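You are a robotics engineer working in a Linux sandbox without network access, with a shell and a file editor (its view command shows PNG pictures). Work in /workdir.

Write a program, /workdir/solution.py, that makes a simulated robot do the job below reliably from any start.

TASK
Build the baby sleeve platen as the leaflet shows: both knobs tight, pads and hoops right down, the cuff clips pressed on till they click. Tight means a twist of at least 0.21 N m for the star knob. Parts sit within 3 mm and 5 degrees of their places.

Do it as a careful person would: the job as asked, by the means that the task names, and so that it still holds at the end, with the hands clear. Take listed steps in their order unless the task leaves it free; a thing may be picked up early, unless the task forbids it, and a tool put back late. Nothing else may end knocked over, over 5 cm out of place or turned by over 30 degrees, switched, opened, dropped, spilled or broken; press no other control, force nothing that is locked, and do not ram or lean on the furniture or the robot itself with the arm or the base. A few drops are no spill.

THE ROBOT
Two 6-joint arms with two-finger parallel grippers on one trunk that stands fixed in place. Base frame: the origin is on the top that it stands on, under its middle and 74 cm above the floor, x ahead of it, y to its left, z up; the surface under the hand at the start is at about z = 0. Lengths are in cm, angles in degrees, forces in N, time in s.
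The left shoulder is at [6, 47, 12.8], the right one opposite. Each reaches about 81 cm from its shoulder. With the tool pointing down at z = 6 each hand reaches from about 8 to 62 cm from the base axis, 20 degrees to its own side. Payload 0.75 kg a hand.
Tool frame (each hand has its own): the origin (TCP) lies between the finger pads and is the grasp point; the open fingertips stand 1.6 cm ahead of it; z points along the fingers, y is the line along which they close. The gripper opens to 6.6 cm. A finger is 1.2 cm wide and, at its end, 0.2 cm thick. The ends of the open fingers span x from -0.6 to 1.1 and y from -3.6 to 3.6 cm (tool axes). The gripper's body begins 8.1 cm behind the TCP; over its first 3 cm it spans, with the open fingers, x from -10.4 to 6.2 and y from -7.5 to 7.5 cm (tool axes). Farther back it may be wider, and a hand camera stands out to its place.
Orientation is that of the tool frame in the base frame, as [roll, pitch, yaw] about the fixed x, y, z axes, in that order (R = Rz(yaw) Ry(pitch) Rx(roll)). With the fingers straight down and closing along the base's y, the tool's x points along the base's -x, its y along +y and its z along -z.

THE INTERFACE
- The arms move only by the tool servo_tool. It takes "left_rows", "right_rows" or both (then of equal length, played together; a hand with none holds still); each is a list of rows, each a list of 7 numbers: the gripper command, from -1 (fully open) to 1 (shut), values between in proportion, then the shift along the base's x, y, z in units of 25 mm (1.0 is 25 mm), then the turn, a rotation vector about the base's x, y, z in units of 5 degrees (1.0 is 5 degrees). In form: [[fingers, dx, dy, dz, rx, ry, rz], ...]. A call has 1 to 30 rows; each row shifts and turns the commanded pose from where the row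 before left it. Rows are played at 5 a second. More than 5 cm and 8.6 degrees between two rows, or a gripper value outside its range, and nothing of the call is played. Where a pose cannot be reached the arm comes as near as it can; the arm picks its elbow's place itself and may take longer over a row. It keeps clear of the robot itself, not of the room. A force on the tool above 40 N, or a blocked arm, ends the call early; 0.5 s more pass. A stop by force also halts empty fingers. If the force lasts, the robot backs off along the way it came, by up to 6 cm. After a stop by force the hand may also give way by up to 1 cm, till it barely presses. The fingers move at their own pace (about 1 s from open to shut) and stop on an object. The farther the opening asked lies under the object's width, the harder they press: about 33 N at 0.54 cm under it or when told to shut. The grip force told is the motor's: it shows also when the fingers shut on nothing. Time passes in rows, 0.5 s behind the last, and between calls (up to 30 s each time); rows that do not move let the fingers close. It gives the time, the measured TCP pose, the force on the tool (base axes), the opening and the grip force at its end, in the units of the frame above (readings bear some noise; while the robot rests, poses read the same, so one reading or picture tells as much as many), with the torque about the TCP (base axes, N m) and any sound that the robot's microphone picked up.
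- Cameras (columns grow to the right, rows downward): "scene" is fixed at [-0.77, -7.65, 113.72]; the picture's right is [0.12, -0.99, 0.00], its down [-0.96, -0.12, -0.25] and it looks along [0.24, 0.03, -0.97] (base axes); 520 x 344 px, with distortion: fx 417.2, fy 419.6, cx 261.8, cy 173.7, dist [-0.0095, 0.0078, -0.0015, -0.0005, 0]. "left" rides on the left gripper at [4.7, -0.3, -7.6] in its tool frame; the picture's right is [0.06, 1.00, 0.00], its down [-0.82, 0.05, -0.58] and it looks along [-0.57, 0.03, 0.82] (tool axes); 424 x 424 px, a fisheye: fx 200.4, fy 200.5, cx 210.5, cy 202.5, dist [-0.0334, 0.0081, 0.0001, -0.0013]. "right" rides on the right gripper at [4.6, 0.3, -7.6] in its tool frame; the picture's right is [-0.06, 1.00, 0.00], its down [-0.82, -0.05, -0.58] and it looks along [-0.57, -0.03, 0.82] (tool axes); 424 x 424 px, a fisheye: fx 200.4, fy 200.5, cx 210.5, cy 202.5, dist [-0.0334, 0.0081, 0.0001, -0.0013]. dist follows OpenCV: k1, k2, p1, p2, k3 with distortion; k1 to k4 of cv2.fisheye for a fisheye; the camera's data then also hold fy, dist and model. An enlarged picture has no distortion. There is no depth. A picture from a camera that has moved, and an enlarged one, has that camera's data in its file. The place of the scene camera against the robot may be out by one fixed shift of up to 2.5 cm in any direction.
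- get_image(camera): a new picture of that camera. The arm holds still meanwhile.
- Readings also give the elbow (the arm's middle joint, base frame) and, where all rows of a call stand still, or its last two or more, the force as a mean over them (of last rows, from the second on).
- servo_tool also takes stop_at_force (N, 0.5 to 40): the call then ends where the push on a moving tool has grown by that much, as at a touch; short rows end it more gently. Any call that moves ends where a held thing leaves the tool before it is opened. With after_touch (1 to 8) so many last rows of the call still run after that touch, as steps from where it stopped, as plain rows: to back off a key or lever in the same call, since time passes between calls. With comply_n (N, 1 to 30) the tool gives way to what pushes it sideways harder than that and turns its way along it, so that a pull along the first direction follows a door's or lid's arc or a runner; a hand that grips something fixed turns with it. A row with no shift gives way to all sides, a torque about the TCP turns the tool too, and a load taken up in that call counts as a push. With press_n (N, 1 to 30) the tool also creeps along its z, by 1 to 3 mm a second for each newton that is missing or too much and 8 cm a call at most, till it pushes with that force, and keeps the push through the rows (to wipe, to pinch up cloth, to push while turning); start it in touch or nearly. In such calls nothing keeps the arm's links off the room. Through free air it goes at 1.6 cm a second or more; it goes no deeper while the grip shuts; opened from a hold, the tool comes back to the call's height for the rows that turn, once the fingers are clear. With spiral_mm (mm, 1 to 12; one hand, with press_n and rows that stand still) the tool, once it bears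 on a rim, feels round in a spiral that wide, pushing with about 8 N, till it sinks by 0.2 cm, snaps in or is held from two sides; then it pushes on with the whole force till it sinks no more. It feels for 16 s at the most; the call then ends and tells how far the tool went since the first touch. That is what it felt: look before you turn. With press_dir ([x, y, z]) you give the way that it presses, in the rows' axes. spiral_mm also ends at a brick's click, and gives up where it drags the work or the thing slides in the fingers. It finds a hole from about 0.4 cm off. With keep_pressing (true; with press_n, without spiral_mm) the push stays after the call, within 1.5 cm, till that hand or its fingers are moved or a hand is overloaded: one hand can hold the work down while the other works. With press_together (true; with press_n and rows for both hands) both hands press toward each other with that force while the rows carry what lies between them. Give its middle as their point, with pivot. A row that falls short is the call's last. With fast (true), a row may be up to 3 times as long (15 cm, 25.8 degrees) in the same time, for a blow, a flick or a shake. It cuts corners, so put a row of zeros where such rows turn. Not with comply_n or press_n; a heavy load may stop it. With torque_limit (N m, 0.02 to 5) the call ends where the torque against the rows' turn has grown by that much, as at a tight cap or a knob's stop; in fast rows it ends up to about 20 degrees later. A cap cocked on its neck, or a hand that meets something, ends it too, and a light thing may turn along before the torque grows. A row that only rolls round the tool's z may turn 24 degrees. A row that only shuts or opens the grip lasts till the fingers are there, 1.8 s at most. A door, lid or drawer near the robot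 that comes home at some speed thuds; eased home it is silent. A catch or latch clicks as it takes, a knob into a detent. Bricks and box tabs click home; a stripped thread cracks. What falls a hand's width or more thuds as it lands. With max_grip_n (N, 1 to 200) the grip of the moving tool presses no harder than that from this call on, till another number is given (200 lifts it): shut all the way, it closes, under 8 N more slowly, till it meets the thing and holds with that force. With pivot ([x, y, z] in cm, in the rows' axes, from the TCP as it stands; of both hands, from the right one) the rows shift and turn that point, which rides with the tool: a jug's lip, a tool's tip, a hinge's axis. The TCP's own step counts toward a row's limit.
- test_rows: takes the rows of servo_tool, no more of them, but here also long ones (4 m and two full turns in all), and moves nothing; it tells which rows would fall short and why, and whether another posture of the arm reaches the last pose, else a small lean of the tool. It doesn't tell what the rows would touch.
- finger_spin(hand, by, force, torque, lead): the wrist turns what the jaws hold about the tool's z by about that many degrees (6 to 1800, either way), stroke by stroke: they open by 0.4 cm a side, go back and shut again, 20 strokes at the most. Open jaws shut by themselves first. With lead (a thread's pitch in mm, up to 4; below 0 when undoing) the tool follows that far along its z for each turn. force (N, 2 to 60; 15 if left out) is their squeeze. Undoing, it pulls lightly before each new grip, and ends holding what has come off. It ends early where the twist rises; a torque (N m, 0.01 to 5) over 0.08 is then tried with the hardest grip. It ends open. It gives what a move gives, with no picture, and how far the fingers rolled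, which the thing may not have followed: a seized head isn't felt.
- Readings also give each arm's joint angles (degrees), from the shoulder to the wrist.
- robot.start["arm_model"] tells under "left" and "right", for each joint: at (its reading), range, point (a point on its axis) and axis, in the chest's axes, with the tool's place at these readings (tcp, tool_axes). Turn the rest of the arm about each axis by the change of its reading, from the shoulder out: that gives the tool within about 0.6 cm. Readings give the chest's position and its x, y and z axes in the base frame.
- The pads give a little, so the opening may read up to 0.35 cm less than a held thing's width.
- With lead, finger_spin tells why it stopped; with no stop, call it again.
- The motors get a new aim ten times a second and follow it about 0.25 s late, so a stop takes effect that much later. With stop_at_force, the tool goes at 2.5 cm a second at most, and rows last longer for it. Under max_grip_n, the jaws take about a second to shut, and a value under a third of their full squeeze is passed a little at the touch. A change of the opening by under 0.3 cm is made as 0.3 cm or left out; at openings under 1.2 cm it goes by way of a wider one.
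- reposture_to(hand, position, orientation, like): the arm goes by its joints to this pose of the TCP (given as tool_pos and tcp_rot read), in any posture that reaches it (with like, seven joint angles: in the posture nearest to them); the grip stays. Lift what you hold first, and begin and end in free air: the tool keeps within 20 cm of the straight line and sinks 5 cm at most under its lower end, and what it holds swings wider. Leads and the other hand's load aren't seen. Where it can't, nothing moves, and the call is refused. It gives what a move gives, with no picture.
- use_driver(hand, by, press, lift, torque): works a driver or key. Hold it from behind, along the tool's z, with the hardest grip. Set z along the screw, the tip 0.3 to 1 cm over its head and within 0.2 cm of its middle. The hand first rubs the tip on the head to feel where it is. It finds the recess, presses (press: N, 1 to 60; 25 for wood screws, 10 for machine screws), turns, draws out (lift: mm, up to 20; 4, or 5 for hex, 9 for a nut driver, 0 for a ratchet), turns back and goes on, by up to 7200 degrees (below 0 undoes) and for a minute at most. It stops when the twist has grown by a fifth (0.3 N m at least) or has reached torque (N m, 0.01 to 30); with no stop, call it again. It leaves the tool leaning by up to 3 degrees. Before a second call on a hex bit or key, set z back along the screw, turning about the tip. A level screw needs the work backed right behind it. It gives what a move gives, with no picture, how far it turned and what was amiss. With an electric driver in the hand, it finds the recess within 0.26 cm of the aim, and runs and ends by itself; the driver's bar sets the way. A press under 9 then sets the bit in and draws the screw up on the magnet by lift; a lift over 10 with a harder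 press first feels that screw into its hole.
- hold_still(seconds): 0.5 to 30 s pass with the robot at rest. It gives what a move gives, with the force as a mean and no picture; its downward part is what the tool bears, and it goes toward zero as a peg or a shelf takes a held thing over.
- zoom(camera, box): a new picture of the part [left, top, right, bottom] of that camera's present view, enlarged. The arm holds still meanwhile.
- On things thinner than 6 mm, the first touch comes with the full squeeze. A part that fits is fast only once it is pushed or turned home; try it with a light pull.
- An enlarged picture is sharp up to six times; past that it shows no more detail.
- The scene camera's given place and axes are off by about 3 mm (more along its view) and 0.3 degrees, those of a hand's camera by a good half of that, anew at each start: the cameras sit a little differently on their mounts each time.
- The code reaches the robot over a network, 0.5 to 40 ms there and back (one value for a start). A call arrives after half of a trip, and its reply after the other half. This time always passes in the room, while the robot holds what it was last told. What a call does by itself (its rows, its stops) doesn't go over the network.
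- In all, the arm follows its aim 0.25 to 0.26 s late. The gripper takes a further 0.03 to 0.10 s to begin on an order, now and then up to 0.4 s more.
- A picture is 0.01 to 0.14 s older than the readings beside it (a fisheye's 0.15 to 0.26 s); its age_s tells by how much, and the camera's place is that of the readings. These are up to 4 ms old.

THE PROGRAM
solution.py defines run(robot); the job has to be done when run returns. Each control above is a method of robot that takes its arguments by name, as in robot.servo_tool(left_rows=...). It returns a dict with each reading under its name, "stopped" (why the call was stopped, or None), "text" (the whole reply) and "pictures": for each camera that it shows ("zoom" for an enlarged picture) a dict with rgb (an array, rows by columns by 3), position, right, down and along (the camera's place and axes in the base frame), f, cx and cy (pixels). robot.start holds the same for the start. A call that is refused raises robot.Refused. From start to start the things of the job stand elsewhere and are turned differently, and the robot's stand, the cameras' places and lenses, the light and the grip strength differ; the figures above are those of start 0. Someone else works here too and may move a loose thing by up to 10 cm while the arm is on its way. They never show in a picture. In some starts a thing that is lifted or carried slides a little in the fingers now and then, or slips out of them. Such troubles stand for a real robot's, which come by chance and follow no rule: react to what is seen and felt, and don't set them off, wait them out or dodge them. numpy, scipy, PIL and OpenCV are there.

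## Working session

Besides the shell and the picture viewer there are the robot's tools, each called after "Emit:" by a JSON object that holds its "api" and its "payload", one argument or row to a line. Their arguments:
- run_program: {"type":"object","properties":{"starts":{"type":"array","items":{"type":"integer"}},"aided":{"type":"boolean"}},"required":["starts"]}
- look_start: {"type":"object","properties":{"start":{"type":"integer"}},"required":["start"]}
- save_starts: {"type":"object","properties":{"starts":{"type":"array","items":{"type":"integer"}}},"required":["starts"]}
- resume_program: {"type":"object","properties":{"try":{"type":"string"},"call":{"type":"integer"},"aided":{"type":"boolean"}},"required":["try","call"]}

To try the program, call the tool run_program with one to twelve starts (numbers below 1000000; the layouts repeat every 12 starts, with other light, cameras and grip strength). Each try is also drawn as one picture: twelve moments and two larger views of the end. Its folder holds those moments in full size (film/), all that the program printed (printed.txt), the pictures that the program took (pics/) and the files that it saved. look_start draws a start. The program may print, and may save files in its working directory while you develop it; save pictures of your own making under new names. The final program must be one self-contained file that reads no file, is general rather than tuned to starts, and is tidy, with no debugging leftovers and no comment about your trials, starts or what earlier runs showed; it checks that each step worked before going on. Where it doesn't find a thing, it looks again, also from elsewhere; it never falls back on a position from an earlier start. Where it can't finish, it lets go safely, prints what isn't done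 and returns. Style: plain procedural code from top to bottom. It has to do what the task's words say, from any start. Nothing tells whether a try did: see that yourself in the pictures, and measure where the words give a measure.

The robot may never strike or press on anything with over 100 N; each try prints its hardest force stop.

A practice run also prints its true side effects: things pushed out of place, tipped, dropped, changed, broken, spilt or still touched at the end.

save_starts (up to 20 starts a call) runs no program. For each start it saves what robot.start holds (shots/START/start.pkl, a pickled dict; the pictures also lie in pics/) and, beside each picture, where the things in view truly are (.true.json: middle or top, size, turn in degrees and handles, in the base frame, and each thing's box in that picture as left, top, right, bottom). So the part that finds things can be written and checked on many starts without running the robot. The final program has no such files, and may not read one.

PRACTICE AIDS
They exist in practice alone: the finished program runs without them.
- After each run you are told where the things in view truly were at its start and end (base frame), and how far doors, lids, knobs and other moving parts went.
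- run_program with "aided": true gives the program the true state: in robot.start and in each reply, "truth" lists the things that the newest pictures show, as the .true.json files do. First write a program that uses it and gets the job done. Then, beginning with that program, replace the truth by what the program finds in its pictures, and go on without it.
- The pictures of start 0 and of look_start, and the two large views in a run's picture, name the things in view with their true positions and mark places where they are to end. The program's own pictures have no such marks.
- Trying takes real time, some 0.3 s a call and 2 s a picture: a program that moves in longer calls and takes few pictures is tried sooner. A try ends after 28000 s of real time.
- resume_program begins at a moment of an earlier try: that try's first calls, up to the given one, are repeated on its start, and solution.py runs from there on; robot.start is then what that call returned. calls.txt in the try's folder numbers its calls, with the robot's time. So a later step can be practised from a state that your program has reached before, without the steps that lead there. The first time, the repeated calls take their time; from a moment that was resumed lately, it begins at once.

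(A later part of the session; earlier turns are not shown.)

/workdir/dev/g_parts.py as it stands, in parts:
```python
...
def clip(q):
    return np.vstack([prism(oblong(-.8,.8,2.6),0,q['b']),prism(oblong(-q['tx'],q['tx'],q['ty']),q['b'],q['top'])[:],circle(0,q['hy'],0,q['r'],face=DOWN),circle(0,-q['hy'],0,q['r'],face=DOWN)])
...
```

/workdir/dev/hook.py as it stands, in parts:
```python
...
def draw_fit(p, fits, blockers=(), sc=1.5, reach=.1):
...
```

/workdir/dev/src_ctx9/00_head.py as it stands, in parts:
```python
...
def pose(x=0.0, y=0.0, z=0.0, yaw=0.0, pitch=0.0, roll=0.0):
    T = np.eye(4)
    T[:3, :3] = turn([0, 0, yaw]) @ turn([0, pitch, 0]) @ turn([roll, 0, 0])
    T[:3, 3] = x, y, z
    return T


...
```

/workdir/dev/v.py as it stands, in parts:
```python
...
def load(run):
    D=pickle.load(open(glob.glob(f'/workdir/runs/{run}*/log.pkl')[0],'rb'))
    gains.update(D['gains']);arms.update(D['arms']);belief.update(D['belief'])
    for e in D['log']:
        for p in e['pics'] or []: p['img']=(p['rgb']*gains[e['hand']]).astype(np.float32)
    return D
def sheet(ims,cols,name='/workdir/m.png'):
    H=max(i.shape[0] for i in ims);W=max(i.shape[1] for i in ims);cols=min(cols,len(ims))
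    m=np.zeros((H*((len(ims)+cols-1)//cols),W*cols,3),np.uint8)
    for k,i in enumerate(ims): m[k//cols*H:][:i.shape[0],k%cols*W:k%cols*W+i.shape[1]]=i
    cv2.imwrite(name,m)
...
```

View /workdir/m.png

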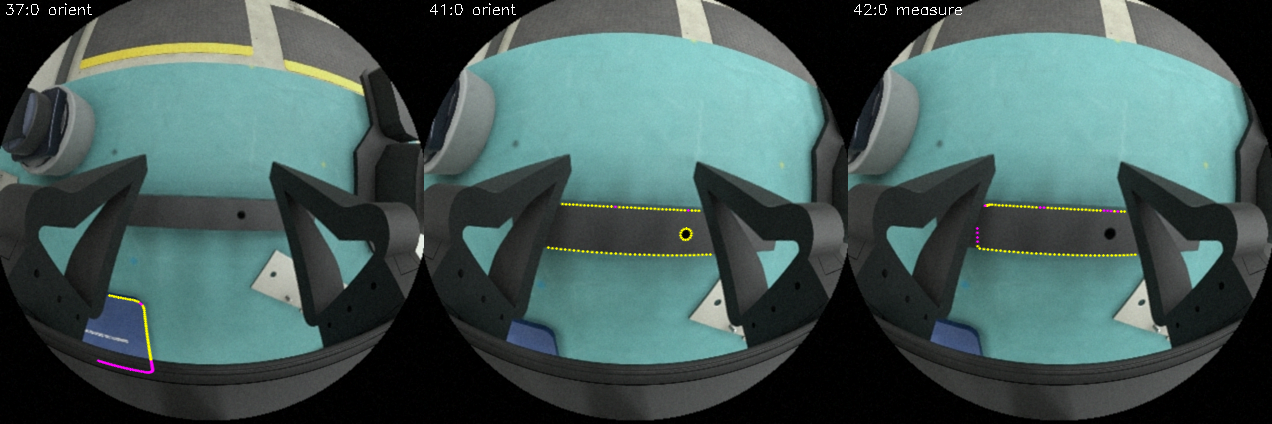

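```bash
cd /workdir && cat src/50_look.py
```

```text
# ---------------------------------------------------------------- looking with a hand's camera

gains = {}                              # white balance of each camera
TILE = 120                              # side of an enlarged part of a hand's picture
SLIPS = [pose(), pose(1), pose(-1), pose(z=0.6),        # how a held part may have slid or tipped between the fingertips
         *[pose(0.36, 0, 1.2, pitch=way * pitch) @ pose(-0.36, 0, -1.2) for pitch in (7, 14, 22, 30, 40, 50) for way in (1, -1)]]
COVERED = dict(clip=0.82, knob=0.62)     # the least coverage of parts whose other rests have edges that might fit
FLAT = spread(1, 1, 0.25, 0.8, 0.8, 10)  # how a part on the table may differ from a first guess
ROUGH = spread(2, 2, 2, 5, 5, 10)       # the same for a hand whose errors are not yet known


def take(robot, camera, box=None):
    if box is None:
        now.update(robot.get_image(camera=camera))
    else:
        now.update(robot.zoom(camera=camera, box=[int(round(edge)) for edge in box]))
    pic = now['pictures'][camera if box is None else 'zoom']
    if camera not in gains and table_colour(pic['rgb']) is not None:
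        gains[camera] = white_gains(pic['rgb'])
    return balanced(pic, gains.get(camera, 1.0))


def camera_pose(pic):
    T = pose(*pic['position'])
    T[:3, :3] = Rotation.from_matrix(np.c_[pic['right'], pic['down'], pic['along']]).as_matrix()
    return T


def carried_over(pic, T):
    """The picture as it would have been taken with everything moved by T."""
    right, down, along, position = (T @ camera_pose(pic))[:3].T
    return dict(pic, right=right, down=down, along=along, position=position, robot=placed(pic['robot'], T))


def stamp(hand, pics, T):
    """Give a hand's pictures the place that its camera has with the tool at T, and the robot's solids."""
    fingers = np.array([finger_solid(side, now[hand + '_grip_width']) for side in (1, -1)])
    solids = np.concatenate([placed(fingers, T, 0.06), trunk_solids(), arm_solids(other(hand), joints(other(hand)))])
    right, down, along, position = (T @ arms[hand]['camera'])[:3].T
    for pic in pics:
        pic.update(right=right, down=down, along=along, position=position, robot=solids)


def photograph(robot, hand, points=()):
    """The hand's picture, and enlarged ones round these points, once the arm is at rest."""
    now.update(robot.hold_still(seconds=0.5))
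    pics, centres = [take(robot, hand)], []
    stamp(hand, pics, tool(hand))
    middle_pixel = np.array([pics[0]['cx'], pics[0]['cy']])
    for point in points:
        out = project(pics[0], np.array(point)) - middle_pixel
        centre = middle_pixel + out * min(1, 140 / size(out))
        if size(out) < 200 and all(np.abs(centre - c).max() > 0.35 * TILE for c in centres):
            centres.append(centre)
            pics.append(take(robot, hand, [*centre - TILE / 2, *centre + TILE / 2]))
    stamp(hand, pics, tool(hand))
    return pics


def find_fingers(robot, hand):
    """Correct the camera's place on the gripper by where it sees the open fingers."""
    set_fingers(robot, hand, OPEN)
    T = tool(hand)
    pics = photograph(robot, hand, apply(T, [(0.4, 3.5, 1), (0.4, -3.5, 1)]))
    for pic in pics:
        pic['robot'] = NO_SOLIDS
    seen, _, share, count = fit_pose(pics, [('fingers', pose())], T, spread(0.2, 0.2, 0.25, 0.01, 0.01, 0.01, axes=T),
                                     NO_SOLIDS, (0.7, 0.4, 0.2, 0.1, 0.06))
    print('  fingers', hand, (inv(T) @ seen)[:3, 3].round(2), round(share, 2), count)  # dev
    if share > 0.6:
        arms[hand]['camera'] = inv(seen) @ T @ arms[hand]['camera']
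    return share > 0.6


def load_solids(hand, T):
    load = arms[hand]['load']
    return NO_SOLIDS if load is None else placed(SHAPES[load['kind']]['solids'], T @ load['grip'], 0.12)


def recognise(hand, pics, some, origin, guess):
    """Fit known parts in the hand's picture as one group, and learn the arm's errors from them.

    Gives the pose of their origin in the tool frame, or None."""
    T, is_platen, bodies = tool(hand), any(map(in_platen, some)), bodies_of(some, origin)
    blockers = np.concatenate([load_solids(hand, T), solids_of(resting(*some), guess)])
    fits = [fit_bodies(pics[:1], bodies, guess @ origin, spread(0.7, 0.7, 0.7, 2, 2, 2), blockers, reaches)
            for reaches in ((0.7, 0.35, 0.15), (1.6, 1.2, 0.6, 0.3, 0.15))]
    seen, doubt, share, count, steps = fits[fits[1][3] > 1.1 * fits[0][3]]
    print('  orient', 'platen' if is_platen else 'loose', gap(seen, origin).round(2), round(share, 2), count, 'sd', np.sqrt(np.diag(doubt)).round(2), [round(p['sway'] + s[5], 1) for p, s in zip(some, steps) if p['kind'] == 'bed' and is_platen])  # dev
    record('orient', hand, pics[:1], [(b[0], moved(seen, s)) for b, s in zip(bodies, steps)], blockers)  # dev
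    if share < 0.5 or count < 40:
        return None
    pushed = learn(hand, seen, origin, 2 * doubt + spread(0.12, 0.12, 0.1, 0.3, 0.3, 0.35), is_platen)
    if pushed is None:
        return None
    for part, step in zip(some, steps):
        part['sway'] = float(np.clip(part['sway'] + step[5], -SWAY, SWAY))
    move_platen(moved(the('base')['pose'], pushed))
    stamp(hand, pics, tool(hand))
    return inv(T) @ seen


def orient(hand, pics, guess=np.eye(4)):
    """A view: a hand's pictures, and the motions that take the known poses to where they show things:
    one for the platen (None if it isn't made out), and one for the loose parts."""
    base = recognise(hand, pics, list(filter(in_platen, resting())), the('base')['pose'], guess)
    origin = pose(*apply(tool(hand), (0, 0, 3))[:2])
    near = [part for part in resting() if not in_platen(part) and part['kind'] != 'leaflet'
            and size(part['pose'][:2, 3] - origin[:2, 3]) < 22 + tool(hand)[2, 3] / 2]
    seen = recognise(hand, pics, near, origin, np.eye(4))
    return dict(pics=pics, platen=None if base is None else tool(hand) @ base @ inv(the('base')['pose']),
                left_over=np.eye(4) if seen is None else tool(hand) @ seen @ inv(origin))


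def look(robot, hand, points=()):
    return orient(hand, photograph(robot, hand, points))


def by_its_holes(pics, riser, T, blockers):
    """The pose of a riser that is seen at T, turned round or rolled over as the holes in its top show; or None."""
    upright, holes = T if lean(T) < 45 else T @ inv(ON_SIDE), np.zeros(2)
    for end, x in itertools.product((0, 1), RULES['riser']['keys'][:, 0]):
        rings = np.c_[np.vstack([ring(x, 0, 0.18, 8), ring(x, 0, 0.75, 8)]), np.full(16, RISER)]
        points = apply(upright @ pose(yaw=180 * end), rings)
        for pic in pics[::-1]:
            uv = project(pic, points)
            if in_view(pic, uv).all() and not hidden(pic['position'], points, np.concatenate([pic['robot'], blockers])).any():
                hole, top = np.split(sample(pic['img'], uv[None])[0], 2)
                holes[end] += min(np.linalg.norm(hole - top.mean(0), axis=1).mean() / (size(top.mean(0)) + 10), 0.4) - 0.15
                break
    print('  holes', holes.round(2))  # dev
    if holes.max() > 0.15:
        return upright @ pose(yaw=180 * (holes[1] > holes[0] + 0.1))
    if lean(T) > 45 or holes.max() > -0.08:
        return T
    return None if riser['source'] is None else rolled_over(riser, T)


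def rolled_over(riser, T):
    """The pose of a riser that seems to stand at T but lies on its side, having rolled away from where it was taken."""
    return T @ pose(yaw=180 * (apply(inv(T), riser['source'])[1] < 0)) @ ON_SIDE


def fit_part(pics, kind, expected, doubt, blockers, slides=(0,)):
    """A part's pose near the expected one, or slid so far along its length; and the share of its edges that agree."""
    starts = [pose(yaw=yaw) for yaw in range(-24, 37, 12)] if kind == 'knob' else [pose(slide) for slide in slides]
    fits = [fit_pose(pics, [(kind, pose())], expected @ S, doubt, blockers, (0.9, 0.5, 0.25, 0.12, 0.07)) for S in starts]
    T, _, share, count = max(fits, key=lambda fit: fit[2] - 0.02 * size(gap(expected, fit[0])[:3]))
    print('  measure', kind, gap(expected, T).round(2), round(share, 2), count, [round(fit[2], 2) for fit in fits])  # dev
    return min(alike(kind, T), key=lambda S: size(gap(S, expected)[3:])), share * (count >= 25)


def measure(hand, view, part):
    """Where a part is in the view, or None if it is not about where it was."""
    kind, pics, left_over = part['kind'], view['pics'], view['left_over']
    if (in_platen(part) or perched(part)) and view['platen'] is not None:
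        left_over = view['platen']
    blockers = np.concatenate([solids_of(resting(part), left_over), load_solids(hand, tool(hand))])
    doubt = spread(0.3, 0.3, 0.2, 1.5, 1.5, 10) if part['seat'] is not None or perched(part) else FLAT
    slides = (0,) if in_platen(part) or kind == 'clip' else (0, 1.5, -1.5, 3, -3)
    T, share = fit_part(pics, kind, left_over @ part['pose'], doubt, blockers, slides)
    record('measure', hand, pics, [([(kind, pose())], T)], blockers)  # dev
    if kind in ('clip', 'knob'): print('  cover', round(coverage(pics, kind, T, blockers), 2))  # dev
    if kind == 'riser' and part['seat'] is None and share > 0.35:
        lie = by_its_holes(pics, part, T, blockers)
        if lie is None:
            return None
        if size(gap(T, lie)[3:]) > 45:
            part['pose'] = settled(kind, inv(left_over) @ lie)
            raise Trouble('the riser lies another way round')
    if share < 0.55 or (kind in COVERED and part['seat'] is None and coverage(pics, kind, T, blockers) < COVERED[kind]):
        return None
    if not in_platen(part):
        part['pose'] = settled(kind, inv(left_over) @ T)
    return T


def measure_load(hand, pics):
    """Note how the part lies between the fingers.  Tells whether it could be made out.

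    It is taken to lie about as it was gripped, unless a slipped pose suits the pictures better."""
    load, T = arms[hand]['load'], tool(hand)
    squashed = np.diag([1, (now[hand + '_grip_width'] + 0.11) / 3 if load['kind'] == 'pad' else 1, 1, 1])
    shapes = [(load['kind'], load['gripped'] @ squashed)]
    best = fit_pose(pics, shapes, T, spread(0.1, 0.06, 0.1, 1, 1, 1, axes=T), NO_SOLIDS, (0.15, 0.08, 0.05))
    slipped = False
    for k, slip in enumerate(SLIPS):
        if best[2] > (0.75 if k else 0.9):
            break
        fit = fit_pose(pics, shapes, T @ slip, spread(0.4, 0.1, 0.4, 1.5, 5, 1.5, axes=T), NO_SOLIDS,
                       (0.6, 0.3, 0.15, 0.08, 0.05))
        if fit[2] > best[2] + 0.04:
            best, slipped = fit, True
    seen, doubt, share, count = best
    print('  load', load['kind'], gap(np.eye(4), inv(T) @ seen).round(2), round(share, 2), count, slipped * 'SLIPPED')  # dev
    record('load', hand, pics, [(shapes, seen)], tool=T)  # dev
    if share < 0.45 or count < 25:
        return False
    load['grip'] = inv(T) @ seen @ load['gripped']
    if slipped:
        load['gripped'] = load['grip']
    return True


def find_again(view, part):
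    """Search the view for a loose part that is not where it was.  It counts as lost if it isn't there.

    Gives its pose in the view if it lies much as it did."""
    kind, left_over, before = part['kind'], view['left_over'], part['pose']
    centre = apply(before, middle(kind))[:2]
    found = find(view['pics'], kind, centre - 14, centre + 14, solids_of(resting(part), left_over), 1, FLAT)
    part['pose'] = laid(kind, inv(left_over) @ found[0]) if found else None
    for T in alike(kind, part['pose']) if found else ():
        if size(gap(before, T)[:3]) < 2.5 and size(gap(before, T)[3:]) < 12:
            part['pose'] = T
            return left_over @ T
    return None


def vantage(hand, target, height, yaws):
    """Clear joints from which the hand's camera looks at the target, with the tool at the first yaw that does."""
    poses = np.array([pose(*target[:2], height, yaw) @ pose(back, pitch=pitch, roll=180)
                      for yaw in yaws for back, pitch in ((6, 0), (6, 20), (0, 0), (12, 20), (0, -20))])
    q = solve(hand, poses)
    good = (leeway(hand, q) > 3) & (clearance(hand, q, obstacles(hand), tool_balls(hand)) > 4)
    return q[good.argmax()] if good.any() else None


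def calibrate(robot, hand):
    """Learn an arm's errors from looks at the base and the parts round it, with the tool turned different ways."""
    base, side, looks = the('base'), arms[hand]['side'], 0
    for turned, out, height in ((0, 0, 20), (90, 0, 14), (-90, 8, 14), (0, 22, 14)):
        yaws = side * (60 + turned + np.array([0, 25, -25, 50, -50]))
        q = vantage(hand, base['pose'][:3, 3] + [2, side * out, 0], height, yaws)
        if q is None:
            continue
        travel(robot, hand, q)
        pics, guess = photograph(robot, hand), np.eye(4)
        if looks < 2:
            centre = base['pose'][:2, 3]
            found = find(pics, 'base', centre - 16, centre + 16, NO_SOLIDS, 1, ROUGH)
            guess = found[0] @ inv(base['pose']) if found else guess
        looks += orient(hand, pics, guess)['platen'] is not None
    if looks < 2:
        raise Displaced("the %s hand's camera can't make out the base" % hand)
    arms[hand]['calibrated'] = True


# ---------------------------------------------------------------- searching the table

TABLE = np.array([[-12, -62], [68, 62]])
SCENE_TILE = np.array([150, 100])


def missing():
    return [part for part in parts if part['pose'] is None and part['seat'] is None]


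def find_platen(pics):
    """Note where the base is, with all that is built in on it, if the pictures show it."""
    taken = solids_of(resting())
    move_platen(pose())
    bodies = bodies_of(list(filter(in_platen, resting())), pose())
    fits = [fit_bodies(pics, bodies, S, FLAT, taken, (1.6, 1.2, 0.6, 0.3, 0.15, 0.1)) for kind in ('base', 'platen')
            for T in likely_poses(pics, kind, *TABLE, taken, 1) for S in variants(kind, T)]
    print('  find platen', [(fit[0][:3, 3].round(1), round(heading(fit[0])), round(fit[2], 2), fit[3]) for fit in fits])  # dev
    best = max((fit for fit in fits if fit[2] > 0.6), key=lambda fit: fit[3], default=None)
    move_platen(best and laid('base', best[0]))


def find_missing(pics, left_over=np.eye(4), low=TABLE[0], high=TABLE[1]):
    if the('base')['pose'] is None:
        unsettle(0.1)
        if built('riser'):
            return find_platen(pics)
    for kind in dict.fromkeys(part['kind'] for part in missing()):
        lost = [part for part in missing() if part['kind'] == kind]
        bounds = (np.maximum(low, (35, -35)), np.minimum(high, (68, 35))) if kind == 'leaflet' else (low, high)
        if (bounds[1] - bounds[0]).min() > 10:
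            for part, T in zip(lost, find(pics, kind, *bounds, solids_of(resting(), left_over), len(lost), FLAT)):
                part['pose'] = laid(kind, inv(left_over) @ T)


def find_on_platen(view):
    """Look for the missing parts on top of the platen.  One that lies on a seat counts as built in."""
    centre = apply(the('base')['pose'], (-3, 0, 0))[:2]
    for part, level in itertools.product(missing(), (DECK + RIM, DECK + BED, PLATE)):
        if part['pose'] is None and part['kind'] in RULES:
            kind, to_level = part['kind'], pose(z=-level)
            pics = [carried_over(pic, to_level @ inv(view['platen'])) for pic in view['pics']]
            for T in find(pics, kind, centre - 22, centre + 22, solids_of(resting(), to_level), 1, spread(1, 1, 0.8, 6, 6, 10)):
                part['pose'] = raised(T, level)
                for seat in (S for seat in free_seats(kind) if kind == next_kind() for S in alike(kind, seat)):
                    if on_guides(kind, inv(seat_pose(kind, seat)) @ part['pose']):
                        part.update(seat=seat, home=False, tries=0)


def find_sides(pic):
    """Widen the table's known sides to where the scene camera's picture shows its top."""
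    view, points = top_view([pic], (0, -74), (70, 74), 0)
    across = points[0, (likeness(np.nan_to_num(view), 'teal') > 0.5).mean(0) > 0.15, 1]
    scene['sides'] = [across.min(initial=scene['sides'][0]), across.max(initial=scene['sides'][1])]


def scene_pictures(robot):
    """The scene camera's picture, and enlarged ones that cover the table."""
    pics = [take(robot, 'scene')]
    find_sides(pics[0])
    pixels = project(pics[0], lattice((*TABLE[:, 0], *TABLE[:, 1], 0, 0), 6))
    low, high = np.maximum(pixels.min(0), 0), np.minimum(pixels.max(0), pics[0]['rgb'].shape[1::-1])
    counts = np.ceil((high - low - 10) / (SCENE_TILE - 10)).astype(int)
    for corner in itertools.product(*map(np.linspace, low, high - SCENE_TILE, counts)):
        if ((pixels > corner) & (pixels < corner + SCENE_TILE)).all(1).sum() > 3:
            pics.append(take(robot, 'scene', [*corner, *corner + SCENE_TILE]))
    solids = np.concatenate([trunk_solids(), *[arm_solids(hand, joints(hand)) for hand in HANDS]])
    for pic in pics:
        pic['robot'] = solids
    for kind in ('base', 'bed', 'hoop'):
        if scene['lift'] is None:
            found = find(pics, kind, *TABLE, NO_SOLIDS, 1, spread(1, 1, 1.5, 0.3, 0.3, 10))
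            scene['lift'] = found[0][2, 3] if found else None
    for pic in pics:
        pic['position'] = pic['position'] - [0, 0, scene['lift'] or 0]
    return pics


def stand_aside(robot, eye, spots, wanted):
    """Put each arm where it hides least of the wanted spots from the eye.  Tells which stay hidden."""
    covered = np.zeros(len(spots), bool)
    for hand in HANDS:
        q = np.array([stance + [arms[hand]['side'] * swing, 0, 0, 0, 0, 0] for stance in STANCES[:2] for swing in (0, 15, -30, -60)])
        q = q[clearance(hand, q, obstacles(hand), tool_balls(hand)) > 1]
        shadows = [hidden(eye, spots, arm_solids(hand, stance)) for stance in q]
        best = np.argmin([wanted[mask].sum() for mask in shadows])
        travel(robot, hand, q[best])
        covered |= shadows[best]
    return covered


def spot_base(robot, hand):
    """Look for the base with a hand's camera, whose errors may still be unknown."""
    park(robot, other(hand))
    q = vantage(hand, (24, 0), 24, arms[hand]['side'] * np.array([60, 30, 90]))
    if q is not None:
        travel(robot, hand, q)
        pics = photograph(robot, hand)
        unsettle(1.5)
        if built('riser'):
            return find_platen(pics)
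        for T in find(pics, 'base', *TABLE, NO_SOLIDS, 1, ROUGH):
            move_platen(laid('base', T))


def search(robot):
    """Find the missing parts: with the scene camera, the arms standing in different ways; then with the hands."""
    spots = lattice((0, 58, -52, 52, 0, 0), 4)
    wanted = np.ones(len(spots))
    for _ in range(3):
        if not missing():
            return
        covered = stand_aside(robot, scene['eye'], spots, wanted)
        wanted[~covered] *= 0.1
        pics = scene_pictures(robot)
        if scene['lift'] is not None:
            find_missing(pics)
        record('scene', 'scene', pics[:1], [([(p['kind'], p['pose']) for p in resting()], pose())])  # dev
    for hand in HANDS:
        if the('base')['pose'] is None:
            spot_base(robot, hand)
    for hand, spot in itertools.product(HANDS, (None, (18, 22), (40, 35), (38, 8), (18, 2), (24, 45))):
        if not missing() or the('base')['pose'] is None:
            return
        make_ready(robot, hand)
        target = np.multiply(spot, (1, arms[hand]['side'])) if spot else the('base')['pose'][:2, 3]
        q = vantage(hand, target, 22, (0, 45, -45, 90, -90, 135, -135))
        if q is not None:
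            travel(robot, hand, q)
            view = look(robot, hand)
            find_missing(view['pics'], view['left_over'], target - 25, target + 25)
            if not spot and view['platen'] is not None:
                find_on_platen(view)


def make_ready(robot, hand):
    """Give this hand the table, and see that its errors are known."""
    park(robot, other(hand))
    for _ in range(2):
        if not arms[hand]['fingers found']:
            arms[hand]['fingers found'] = find_fingers(robot, hand)
        if not arms[hand]['calibrated']:
            calibrate(robot, hand)
```

```bash
cd /workdir && cat src/20_vision.py
```

```text
# ---------------------------------------------------------------- pictures

def project(pic, points):
    d = points - pic['position']
    x, y, z = d @ pic['right'], d @ pic['down'], d @ pic['along']
    k = pic.get('dist')
    if pic.get('model') == 'fisheye':
        r = np.hypot(x, y) + 1e-9
        t = np.arctan2(r, z)
        scale = t * (1 + k[0] * t ** 2 + k[1] * t ** 4 + k[2] * t ** 6 + k[3] * t ** 8) / r
        x, y = x * scale, y * scale
    else:
        z = np.maximum(z, 1e-3)
        x, y = x / z, y / z
        if k is not None:
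            r2 = np.minimum(x * x + y * y, 2.0)
            scale = 1 + k[0] * r2 + k[1] * r2 ** 2 + k[4] * r2 ** 3
            x, y = (x * scale + 2 * k[2] * x * y + k[3] * (r2 + 2 * x * x),
                    y * scale + 2 * k[3] * x * y + k[2] * (r2 + 2 * y * y))
    return np.stack([pic['cx'] + pic['f'] * x, pic['cy'] + pic.get('fy', pic['f']) * y], -1) - 0.5


def in_view(pic, uv, margin=2.0):
    height, width = pic['rgb'].shape[:2]
    u, v = uv[..., 0], uv[..., 1]
    seen = (u > margin) & (u < width - 1 - margin) & (v > margin) & (v < height - 1 - margin)
    if pic.get('model') == 'fisheye':
        seen &= np.hypot(u - pic['cx'], v - pic['cy']) < 0.495 * width - margin
    return seen


def hidden(eye, points, solids):
    """Which points lie behind one of the solids, seen from the eye."""
    if not len(solids) or not len(points):
        return np.zeros(len(points), bool)
    normals = solids[..., :3].reshape(-1, 3)
    room = (solids[..., 3].ravel() - normals @ eye)[None]
    rate = (points - eye) @ normals.T
    rate[np.abs(rate) < 1e-9] = 1e-9
    at = room / rate
    shape = (len(points),) + solids.shape[:2]
    enter = np.where(rate < 0, at, -9.0).reshape(shape).max(2)
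    leave = np.where(rate > 0, at, 9.0).reshape(shape).min(2)
    return (np.maximum(enter, 0) < np.minimum(leave, 1)).any(1)


def table_colour(rgb):
    """Median colour of the teal top in a picture, or None."""
    f = rgb.reshape(-1, 3)[::7].astype(np.float32) + 1
    r, g, b = f.T
    teal = (g > 1.25 * r) & (b > 1.15 * r) & (b < 1.2 * g) & (b > 0.8 * g) & (g > 50)
    return np.median(f[teal], 0) if teal.sum() > 150 else None


def ramp(value, zero, one):
    return np.clip((value - zero) / (one - zero), 0, 1)


def likeness(rgb, colour):
    """How much white-balanced pixels look like the named colour, 0 to 1."""
    logs = np.log(np.maximum(rgb, 0) + 4)
    a, b = logs[..., 0] - logs[..., 1], logs[..., 2] - logs[..., 1]
    if colour == 'blue':
        return ramp(b, 0.12, 0.28) * ramp(a, 0.2, 0.0)
    if colour == 'red':
        return ramp(a, 0.25, 0.55) * ramp(b, -0.9, -0.6)
    if colour == 'green':
        return ramp(b, -0.18, -0.38) * ramp(a, -0.15, -0.3)
    if colour == 'yellow':
        return ramp(b, -0.45, -0.85) * ramp(a, -0.3, -0.12) * ramp(a, 0.6, 0.4)
    if colour == 'any':
        return 1 - likeness(rgb, 'teal')
    if colour == 'teal':
        return ramp(a, -0.2, -0.33) * ramp(np.abs(b), 0.28, 0.15)
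    neutral = ramp(a, -0.32, -0.15) * ramp(a, 0.4, 0.22) * ramp(np.abs(b), 0.36, 0.22)
    if colour == 'black':
        return np.maximum(neutral * np.maximum(ramp(rgb[..., 1], 105, 80), 0.6 * ramp(rgb[..., 1], 200, 160)), ramp(rgb.max(-1), 65, 50))
    return neutral * ramp(rgb[..., 1], 62, 85)


def balanced(pic, gains, robot=()):
    """The picture with a white-balanced copy of its pixels, and the robot's solids in its way."""
    return dict(pic, img=(pic['rgb'] * gains).astype(np.float32), robot=np.reshape(robot, (-1, 6, 4)))


def white_gains(rgb):
    table = table_colour(rgb)
    return np.ones(3) if table is None else np.array([0.64, 1.0, 1.0]) * table[1] / table


def sample(img, uv):
    uv = uv.astype(np.float32)
    return cv2.remap(img, uv[..., 0], uv[..., 1], cv2.INTER_LINEAR, borderMode=cv2.BORDER_REPLICATE)


# ---------------------------------------------------------------- edge fitting

def seen_edges(pic, shape, T, solids):
    """Indices, places, pixels and outward picture normals of a shape's edge points that are in view."""
    edges, R, eye = shape['edges'], T[:3, :3], pic['position']
    points = apply(T, edges[:, :3])
    to_eye = unit(eye - points)
    first = np.sum(to_eye * (edges[:, 6:9] @ R.T), 1)
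    second = np.sum(to_eye * (edges[:, 9:12] @ R.T), 1)
    away = (edges[:, 9:12] + edges[:, 6:9] * (edges[:, 12:13] % 2 == OUTLINE)) @ R.T
    uv = project(pic, points)
    seen = np.where(edges[:, 12] % 2 == OUTLINE, (first > 0) != (second > 0), first > 0.15)
    seen &= (to_eye @ pic['along'] < -0.3) & in_view(pic, uv, 4)
    outline = seen & (edges[:, 12] == OUTLINE)
    seen[outline] = ~hidden(eye, (points + 0.1 * away - 6 * to_eye)[outline], placed(shape['solids'], T))
    index = np.nonzero(seen)[0]
    index = index[~hidden(eye, points[index], solids)]
    points, uv = points[index], uv[index]
    tangent = unit(project(pic, points + 0.01 * edges[index, 3:6] @ R.T) - uv)
    normal = np.c_[-tangent[:, 1], tangent[:, 0]]
    outward = project(pic, points + 0.01 * away[index]) - uv
    normal *= np.where(np.sum(outward * normal, 1) < 0, -1, 1)[:, None]
    return index, points, uv, normal


def match_edges(pic, shape, T, solids, reach):
    """Search across each visible edge point for the picture's edge, within reach (cm).

    Gives the points' indices, the pixels found, the normals, the pixels per cm, and
    a mask of the points that found an edge."""
    index, points, uv, normal = seen_edges(pic, shape, T, solids)
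    if not len(index):
        return index, uv, normal, np.zeros(0), np.zeros(0, bool)
    d = points - pic['position']
    scale = pic['f'] / (np.linalg.norm(d, axis=1) if pic.get('model') == 'fisheye' else d @ pic['along'])
    span = np.clip(reach * scale, 1.5, 45)[:, None]
    pitch = 0.5 if span.max() < 10 else 1.0
    offsets = np.arange(-np.ceil(span.max()) - 4, np.ceil(span.max()) + 4.1, pitch)
    across = uv[:, None] + offsets[None, :, None] * normal[:, None]
    tangent = np.c_[normal[:, 1], -normal[:, 0]][:, None]
    profile = sum(sample(pic['img'], across + k * tangent) for k in (-1.3, 0, 1.3)) / 3
    slope = np.linalg.norm(gaussian_filter1d(profile, 0.8 / pitch, axis=1, order=1, mode='nearest'), axis=2) / pitch
    own, sorts = likeness(profile, shape['colour']), shape['edges'][index, 12:13]
    lit = own * profile.sum(2)
    lit *= own.max(1, keepdims=True) / (lit.max(1, keepdims=True) + 1e-6)       # a top face is brighter than its sides
    own = np.where(sorts == FACE, lit, own)
    inside, outside = np.roll(own, int(2.5 / pitch), 1), np.roll(own, -int(2.5 / pitch), 1)
    fitting = inside * (1.25 - outside)
    weight = np.where(sorts >= POST, 0.8, fitting)
    peak = (slope >= np.roll(slope, 1, 1)) & (slope > np.roll(slope, -1, 1)) & (np.abs(offsets) <= span)
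    score = np.where(peak & (slope > 2.0), np.sqrt(slope), 0) * weight * np.exp(-0.6 * (offsets / span) ** 2)
    best = np.clip(score.argmax(1), 1, len(offsets) - 2)
    rows = np.arange(len(index))
    before, top, after = (slope[rows, best + k] for k in (-1, 0, 1))
    found = offsets[best] + pitch * np.clip(0.5 * (before - after) / np.minimum(before - 2 * top + after, -1e-6), -1, 1)
    return index, uv + found[:, None] * normal, normal, scale, score[rows, best] > 0.35


def edge_rows(pic, points, found, normal, origin):
    """Residuals (pixels) and their change with a step of the body about the origin."""
    uv = project(pic, points)
    slope = np.stack([np.sum((project(pic, points + 0.001 * e) - uv) * normal, 1) for e in np.eye(3)], 1) / 0.001
    return np.sum((found - uv) * normal, 1), np.hstack([slope, np.radians(np.cross(points - origin, slope))])


def fit_bodies(pics, bodies, start, doubt, blockers, reaches):
    """Pose of a group of bodies, near start with this covariance.

    A body is a list of (kind, pose within the group), and the covariance of its play against
    the group.  Gives the pose, its covariance, the share and the number of the visible edge
    points that agree with it, and the step that each body has made within its play."""
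    stiff, blockers = np.linalg.inv(doubt), np.reshape(blockers, (-1, 6, 4))
    shapes = [(k, SHAPES[kind], S) for k, (body, _) in enumerate(bodies) for kind, S in body]
    plays = np.reshape([play for _, play in bodies], (-1, 6, 6))
    T, steps = start.copy(), np.zeros((len(bodies), 6))
    for reach in reaches:
        own = [placed(shape['solids'], moved(T, steps[k]) @ S, -0.03) for k, shape, S in shapes]
        matches, visible = [], 0
        for pic, (k, shape, S) in itertools.product(pics, shapes):
            solids = np.concatenate([pic['robot'], blockers, *own])
            index, found, normal, scale, ok = match_edges(pic, shape, moved(T, steps[k]) @ S, solids, reach)
            visible += len(index)
            if ok.any():
                matches.append((k, pic, apply(S, shape['edges'][index[ok], :3]), found[ok], normal[ok], scale[ok]))
        if not matches:
            return T, doubt, 0.0, 0, steps
        for tighten in (0.5, 0.3, 0.2, 0.12):
            firmness, pull, count = np.zeros_like(plays), np.zeros_like(steps), 0
            for k, pic, points, found, normal, scale in matches:
                miss, rows = edge_rows(pic, apply(moved(T, steps[k]), points), found, normal, T[:3, 3])
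                noise = np.hypot(0.25, 0.008 * scale)
                width = np.maximum(1.5 * noise, tighten * reach * scale)
                weight = 1 / (1 + (miss / width) ** 2) ** 2 / np.maximum(noise, width / 3) ** 2 / 9
                firmness[k] += rows.T @ (rows * weight[:, None])
                pull[k] += rows.T @ (weight * (miss + rows @ steps[k]))
                count += int(np.sum(np.abs(miss) < np.hypot(0.8, 0.035 * scale)))
            give = np.linalg.inv(np.eye(6) + firmness @ plays)
            firmness, pull = give @ firmness, np.einsum('kij,kj->ki', give, pull)
            info = stiff + firmness.sum(0)
            step = np.linalg.solve(info, pull.sum(0) + stiff @ gap(T, start))
            T, steps = moved(T, step), np.einsum('kij,kj->ki', plays, pull - firmness @ step)
    return T, np.linalg.inv(info), count / visible, count, steps


def fit_pose(pics, shapes, start, doubt, blockers, reaches):
    """The same for one rigid body, without the steps."""
    return fit_bodies(pics, [(shapes, np.zeros((6, 6)))], start, doubt, blockers, reaches)[:4]


# ---------------------------------------------------------------- finding things

GRID = 0.3      # cell size of the views from above


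def middle(kind):
    points = corners(kind).reshape(-1, 3)
    return (points.min(0) + points.max(0)) / 2


def alike(kind, T):
    """The poses in which a part looks just as it does at T."""
    count = SHAPES[kind]['symmetry']
    return [T @ pose(yaw=360 * k / count) for k in range(count)]


def laid(kind, T):
    """The nearest pose in which the part lies on the table."""
    rest = max((S for rest in SHAPES[kind]['rests'] for S in alike(kind, rest)), key=lambda R: round(R[2, :3] @ T[2, :3], 6))
    M = T[:3, :3] @ rest[:3, :3].T
    S = pose(yaw=np.degrees(np.arctan2(M[1, 0] - M[0, 1], M[0, 0] + M[1, 1]))) @ rest
    S[:2, 3] += (apply(T, middle(kind)) - apply(S, middle(kind)))[:2]
    return S


def settled(kind, T):
    """The pose of a part that is seen at T: on the table, unless it clearly lies on something."""
    S = laid(kind, T)
    return S if abs(apply(T, middle(kind)) - apply(S, middle(kind)))[2] < 0.45 and size(gap(S, T)[3:]) < (16 if kind == 'knob' else 5) else T


def top_view(pics, low, high, height):
    """Colours of a level plane on a grid from low to high (nan where no picture shows it), and the grid."""
    x, y = np.meshgrid(*(np.arange(a, b, GRID) for a, b in zip(low, high)), indexing='ij')
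    points = np.stack([x, y, np.full_like(x, height)], -1)
    view = np.full(points.shape, np.nan, np.float32)
    for pic in pics:
        uv = project(pic, points)
        seen = in_view(pic, uv) & ((points - pic['position']) @ pic['along'] > 1)
        view[seen] = sample(pic['img'], uv)[seen]
    return view, points


def shadow(pic, grid, solids, floor):
    """At which points of a level grid the picture shows one of the solids, above the floor's height."""
    eye, coarse = pic['position'], grid[::2, ::2]
    beyond = eye + (coarse - eye) * (eye[2] - floor) / (eye[2] - coarse[..., 2:])
    mask = hidden(eye, beyond.reshape(-1, 3), solids).reshape(coarse.shape[:2])
    return mask.repeat(2, 0).repeat(2, 1)[:grid.shape[0], :grid.shape[1]]


def in_sight(pic, kind, T, blockers):
    """The share of a part that a picture shows."""
    points = apply(T, SHAPES[kind]['hull'])
    seen = in_view(pic, project(pic, points)) & ((points - pic['position']) @ pic['along'] > 1)
    return np.mean(seen & ~hidden(pic['position'], points, np.concatenate([pic['robot'], placed(blockers, pose(), -0.1)])))


def coverage(pics, kind, T, blockers):
    """How well a part at T and the patch of its colour in the pictures cover each other, 0 to 1."""
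    shape, centre, both, either = SHAPES[kind], apply(T, middle(kind)), 0, 1e-6
    reach = np.linalg.norm(shape['hull'] - middle(kind), axis=1).max() + 0.6
    for pic in pics:
        along = unit(centre - pic['position'])
        across = unit(np.cross(along, pic['down']))
        plane = centre + lattice((-reach, reach, -reach, reach, 0, 0), reach / 24) @ [across, np.cross(along, across), along]
        plane = plane[in_view(pic, project(pic, plane))]
        if len(plane):
            beyond = plane + reach * unit(plane - pic['position'])
            inside = hidden(pic['position'], beyond, placed(shape['solids'], T))
            counts = ~hidden(pic['position'], plane, pic['robot']) & (inside | ~hidden(pic['position'], beyond, blockers))
            if kind == 'knob' and apply(inv(T), pic['position'])[2] < 1:
                inside &= ~hidden(pic['position'], beyond, placed(STEM, T))
            coloured = likeness(sample(pic['img'], project(pic, plane)[None])[0], shape['colour'])
            both += (coloured * inside)[counts].sum()
            either += np.maximum(coloured, inside)[counts].sum()
    return both / either


def distinct_rests(kind):
    """The rests of a part that differ in outline."""
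    return SHAPES[kind]['rests'][:1 if kind == 'riser' else None]


def stencil(kind, T):
    """Weights for the part's footprint and for a band of ground round it, centred on the origin."""
    outline = apply(T, corners(kind))[..., :2] / GRID
    half = np.ceil(np.abs(outline).max((0, 1)) + 2.2 / GRID).astype(int)
    inside = np.zeros(2 * half + 1, np.uint8)
    for box in outline:
        cv2.fillConvexPoly(inside, cv2.convexHull(np.round((box + half)[:, ::-1] * 16).astype(np.int32)), 1, shift=4)
    away = cv2.distanceTransform(1 - inside, cv2.DIST_L2, 3) * GRID
    return [(mask / mask.sum()).astype(np.float32) for mask in (inside, (away > 0.7) & (away < 2.0))]


def likely_poses(pics, kind, low, high, taken, count):
    """Poses on the table at which the colours suit the part, best first; taken are other things' solids."""
    shape, height = SHAPES[kind], SHAPES[kind]['boxes'][0, 4:].mean()
    view, points = top_view(pics, low, high, height)
    unknown = ~np.isfinite(view[..., 0]) | shadow(pics[0], points, pics[0]['robot'], height)
    other = shadow(pics[0], points, taken, 0.3)
    view = np.nan_to_num(view)
    ground = np.maximum(likeness(view, 'teal'), shadow(pics[0], points, taken, -8))
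    maps = [np.where(unknown, 0.4, m).astype(np.float32) for m in (likeness(view, shape['colour']) * ~other, ground)]
    step = np.clip(60 / np.abs(shape['boxes']).max(), 4, 18)
    turns = [pose(yaw=yaw) @ rest for rest in distinct_rests(kind) for yaw in np.arange(0, 360 / shape['symmetry'], step)]
    best, which = np.zeros(other.shape, np.float32), np.zeros(other.shape, int)
    for k, T in enumerate(turns):
        score = np.prod([cv2.filter2D(m, -1, w, borderType=cv2.BORDER_REPLICATE) for m, w in zip(maps, stencil(kind, T))], 0)
        which[score > best] = k
        best = np.maximum(best, score)
    found = []
    while len(found) < count and best.max() > (0.18 if kind in ('base', 'leaflet') else 0.27):
        i, j = np.unravel_index(best.argmax(), best.shape)
        found.append(pose(*points[i, j, :2]) @ turns[which[i, j]])
        cv2.circle(best, (int(j), int(i)), int(max(2.5, 0.5 * np.abs(shape['boxes']).max()) / GRID), 0, -1)
    return found


def variants(kind, T):
    """Poses that look much like T from above."""
    centre, facing, poses = apply(T, middle(kind)), heading(T @ pose(yaw=90)) - 90, []
    for rest in distinct_rests(kind):
        yaws = range(0, 72 if abs(rest[2, 2]) > 0.9 else 360, 24) if kind == 'knob' else (0, 180)
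        poses += [pose(yaw=facing + yaw) @ rest for yaw in yaws]
    return [pose(*(centre - apply(S, middle(kind)))[:2]) @ S for S in poses]


def overlap(kind, T, solids):
    """Whether a part at T would lie well inside any of the solids."""
    points = np.vstack([lattice(box, 0.7) for box in SHAPES[kind]['boxes']])
    return len(solids) > 0 and distances(apply(T, points), solids).min() < -0.25


def find(pics, kind, low, high, taken, count, doubt):
    """Poses of up to count parts of a kind that lie on the table between low and high, best first."""
    fits = []
    for T in likely_poses(pics, kind, low, high, taken, count + 2):
        near = [pic for pic in pics if in_view(pic, project(pic, apply(T, SHAPES[kind]['hull']))).any()]
        tries = [fit_pose(near, [(kind, pose())], S, doubt, taken, (1.2, 0.6, 0.3, 0.15, 0.1)) for S in variants(kind, T)]
        covers = [coverage(near, kind, fit[0], taken) for fit in tries]
        (T, _, share, number), cover = max(zip(tries, covers), key=lambda pair: pair[0][2] + 3 * pair[1])
        shown = in_sight(pics[0], kind, T, taken)
        print('  find', kind, apply(T, middle(kind)).round(1), round(lean(T)), round(heading(T)), round(share, 2), number, round(cover, 2), round(shown, 2))  # dev
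        if share > (0.5 if kind == 'leaflet' or cover > 0.8 else 0.65) and number > 20 and shown > 0.6 and not overlap(kind, T, taken):
            fits.append((share * number, T))
    found = []
    for _, T in sorted(fits, key=lambda fit: -fit[0]):
        if not any(overlap(kind, T, placed(SHAPES[kind]['solids'], S, 0.4)) for S in found):
            found.append(T)
    return found[:count]
```

```bash
cd /workdir && sed -n 216,316p runs/045_start34/out.txt | grep -v -e '\[rec' -e TRUE -e MARK | cut -c1-170; cat dev/hook.py | head -60
```

```text
PLAN riser left rake None [20.7 17.5 -0.7] 9.7 t 173.1
  travel left [-67. -10. 131. -25.  74. -56.] ways 1 room 4.9 2.5
  orient platen [ 0.01  0.14 -0.09 -0.15  0.09  0.12] 0.51 23 sd [0.7  0.43 0.6  1.9  1.71 1.24] []
  orient loose [ 0.3  -0.1  -0.7   0.94 -1.11  1.11] 0.77 241 sd [0.03 0.04 0.12 0.46 0.37 0.16] []
    surprise 13.6
  measure riser [-0.2  -2.63  0.27  1.06  1.07  1.  ] 0.83 180 [0.63, 0.63, 0.6, 0.66, 0.83]
  holes [0.5 0. ]
    steered [-0.05 -0.07  0.06] [-0.3 -0.3  0.3]
  orient platen [-0.   -0.05  0.04  0.05 -0.21 -0.3 ] 0.23 10 sd [0.7  0.45 0.59 1.89 1.83 1.63] []
  orient loose [-0.19 -0.09  0.39  0.04  1.07  0.3 ] 0.89 167 sd [0.02 0.04 0.06 0.55 0.23 0.17] []
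    surprise 8.6
  measure riser [ 0.05 -0.04 -0.03 -0.85 -0.67 -0.42] 0.88 141 [0.88, 0.81, 0.81, 0.9, 0.73]
  holes [ 0.25 -0.12]
Trying again: stopped in row 1 (left hand): the force on the tool passed its limit at 48 N (the readings are from after the stop); the commanded pose is now the measured 
PLAN riser left rake None [18.9 17.  -0.7] 10.3 t 188.2
  travel left [-68.  -8. 129. -26.  74. -57.] ways 1 room 5.1 2.5
  orient platen [ 0.84  0.56  0.8   0.59 -0.76 -0.03] 1.0 49 sd [0.54 0.28 0.43 1.56 1.67 1.05] []
    surprise 50.9
  orient loose [ 0.47 -0.02 -0.91  1.03 -1.02  0.76] 0.82 247 sd [0.01 0.03 0.06 0.46 0.24 0.1 ] []
    surprise 27.3
  measure riser [ 0.    0.03 -0.08  0.57  0.42  0.02] 0.84 164 [0.84, 0.67, 0.66, 0.7, 0.61]
  holes [ 0.5 -0.1]
    steered [-0.02 -0.06  0.08] [-0.4 -0.1  0. ]
  orient platen [0. 0. 0. 0. 0. 0.] 0.0 0 sd [0.7 0.7 0.7 2.  2.  2. ] []
  orient loose [-0.2  -0.11  0.55  0.11  1.53  0.08] 0.83 201 sd [0.02 0.03 0.06 0.45 0.21 0.15] []
    surprise 17.7
  measure riser [ 0.02 -0.1   0.04 -0.02 -0.95 -0.08] 0.85 137 [0.85, 0.86, 0.78, 0.88, 0.72]
  holes [0.25 0.  ]
    steered [-0.13 -0.12  0.22] [-0.2  0.5  0.2]
  orient platen [0. 0. 0. 0. 0. 0.] 0.0 0 sd [0.7 0.7 0.7 2.  2.  2. ] []
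  orient loose [-0.39  0.03  0.65 -0.37  1.45 -0.64] 0.6 119 sd [0.02 0.04 0.07 0.46 0.32 0.2 ] []
    surprise 22.7
  measure riser [ 0.83 -0.12 -0.23 -0.86 -3.47 -0.36] 0.82 117 [0.82, 0.82, 0.72, 0.83, 0.69]
  holes [0.25 0.  ]
  closed in [-1.03  0.02  0.95  0.2   4.23 -0.25]
Trying again: the hand can't get to the riser
PLAN riser left rake None [19.2 17.2 -0.4] 15.4 t 206.7
  travel left [-70.  -6. 126. -23.  72. -60.] ways 1 room 3.6 2.5
  orient platen [-0.09 -0.24 -0.26  0.19  0.72 -0.58] 0.93 67 sd [0.45 0.21 0.39 1.09 0.95 0.58] []
    surprise 3.2
  orient loose [-0.2  -0.02  0.75  0.09  1.96 -0.6 ] 0.61 157 sd [0.03 0.05 0.12 0.66 0.47 0.17] []
    surprise 17.1
  measure riser [0.86 1.49 0.06 0.43 0.11 0.31] 0.85 164 [0.8, 0.85, 0.78, 0.84, 0.68]
  holes [-0.07 -0.11]
    steered [ 0.02  0.05 -0.04] [ 0.  -0.1  0.2]
  orient platen [-0.02 -0.37  0.29  0.5   0.02  0.06] 0.1 5 sd [0.7  0.48 0.57 1.88 1.97 1.95] []
  orient loose [-0.02 -0.    0.29  0.38  1.21 -0.23] 0.85 189 sd [0.02 0.04 0.06 0.41 0.23 0.16] []
    surprise 8.7
  measure riser [-0.04 -1.04  0.1   0.16 -0.65  0.16] 0.87 138 [0.85, 0.81, 0.87, 0.9, 0.78]
  holes [0.25 0.  ]
    steered [ 0.28  0.03 -0.12] [ 0.1 -0.4 -0. ]
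  orient platen [0. 0. 0. 0. 0. 0.] 0.0 0 sd [0.7 0.7 0.7 2.  2.  2. ] []
  orient loose [-1.55 -0.57  1.12 -0.54 -0.79 -0.36] 0.48 82 sd [0.03 0.03 0.1  0.49 0.43 0.16] []
  measure riser [-0.17 -1.42 -0.06 -0.26 -0.09 -1.58] 0.22 29 [0.17, 0.16, 0.22, 0.14, 0.19]
  find riser [13.6 26.6  1.7] 0 98 0.25 28 0.58 0.47
  find riser [25.8 22.6  1.3] 0 87 0.45 77 0.26 0.93
  find riser [13.  16.2  1.7] 0 -99 0.34 38 0.72 0.49
Trying again: the riser is not where it was
  travel left [ 15. -20. 100.   0. 100.   0.] ways 1 room 1.3 1.0
  travel right [  0. -20. 100.   0. 100.   0.] ways 1 room 12.1 2.5
  find riser [13.6 19.6  1.6] 1 88 0.97 468 0.93 1.0
  find riser [13.5 15.4  1.5] 0 88 0.52 276 0.7 1.0
  find riser [13.8 24.   1.5] 0 88 0.56 273 0.69 1.0
  site 2.4
PLAN bed right rake None [ 10.3 -23.2   0. ] 16.5 t 230.0
  travel left [  0. -20. 100.   0. 100.   0.] ways 1 room 2.6 1.3


# ---- dev hooks
import pickle, time
np.set_printoptions(suppress=True, precision=2, linewidth=200)
LOG = []
SAVE_PICS = True


def draw_fit(p, fits, blockers=(), sc=1.5, reach=.1):
    im = cv2.resize(p['rgb'][:, :, ::-1], None, fx=sc, fy=sc, interpolation=cv2.INTER_CUBIC)
    solids = np.concatenate([p['robot'], np.reshape(blockers, (-1, 6, 4))] + [placed(SHAPES[k]['solids'], T @ S, -.03) for shapes, T in fits for k, S in shapes])
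    for shapes, T in fits:
        for k, S in shapes:
            i, pt, uv, n = seen_edges(p, SHAPES[k], T @ S, solids)
            i, f, n, s, ok = match_edges(p, SHAPES[k], T @ S, solids, reach)
            good = ok & (np.linalg.norm(f - uv, axis=1) < np.hypot(.8, .035 * s))
            for u, g in zip(uv, good):
                cv2.circle(im, (int(((u[0] + .5) * sc - .5) * 16), int(((u[1] + .5) * sc - .5) * 16)), 12, (0, 255, 255) if g else (255, 0, 255), -1, cv2.LINE_AA, 4)
    return im


def record(what, hand, pics, fits, blockers=(), **kw):
    n = len(LOG)
    LOG.append(dict(what=what, hand=hand, fits=fits, blockers=blockers, t=now['t'], truth=now.get('truth'), **kw,
                    pics=[{k: v for k, v in p.items() if k != 'img'} for p in pics] if SAVE_PICS else None))
    print('    [rec %d t=%.0f cpu=%.0f]' % (n, now['t'], time.process_time()))


def save():
    pickle.dump(dict(marks=MARKS, log=LOG, gains=gains, arms=arms, belief=belief, parts=parts), open('log.pkl', 'wb'))


import copy, base64, zlib
CALLS = [0]
MARKS = []
STOP_AFTER, STOP_AT = 9999, None


class Stop(Exception):
    pass


class Counted:
    def __init__(self, robot):
        self.robot, self.start, self.Refused = robot, robot.start, robot.Refused

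    def __getattr__(self, name):
        def call(**kw):
            CALLS[0] += 1
            return getattr(self.robot, name)(**kw)
        return call


def checkpoint(name, **extra):
    A = {h: dict(a, lens={k: (v.shape if k == 'rgb' else v) for k, v in a['lens'].items()}) for h, a in arms.items()}
    MARKS.append((name, CALLS[0], pickle.dumps(dict(arms=A, belief=belief, parts=parts, gains=gains, scene=scene, extra=extra, calls=CALLS[0],
                                                    now={k: v for k, v in now.items() if k != 'pictures'}))))
    print('  MARK', len(MARKS) - 1, name, 'call', CALLS[0])
    if len(MARKS) > STOP_AFTER or name == STOP_AT:
```

```bash
cd /workdir && cat > dev/t14.py <<'EOF'
exec(open('/workdir/dev/v.py').read().split("if __name__")[0])
D=load('045_start34');L=D['log']
known=L[39]['fits'][0][1]
print(known.round(2))
ims=[]
for n in (39,42):
  e=L[n];print(n,len(e['pics']),e['pics'][0]['position'],e['fits'][0][1][:3,3])
  for p in e['pics'][:2]:
    q=dict(p,rgb=np.clip(p['rgb']*2.2,0,255).astype(np.uint8))
    im=draw_fit(q,[([('riser',pose())],known)],e['blockers'],1.5)
    ims.append(im[150:480] if p.get('model')=='fisheye' else cv2.resize(im,(330,330)))
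sheet(ims,2)
EOF
python3 dev/t14.py
```

```text
[[ 0.04 -1.   -0.   10.79]
 [ 1.    0.04 -0.02 19.55]
 [ 0.02 -0.    1.    0.02]
 [ 0.    0.    0.    1.  ]]
39 2 [ 8.26 17.43 20.15] [10.79 19.55  0.02]
42 2 [ 7.98 17.47 14.5 ] [11.37 22.15 -1.03]
```

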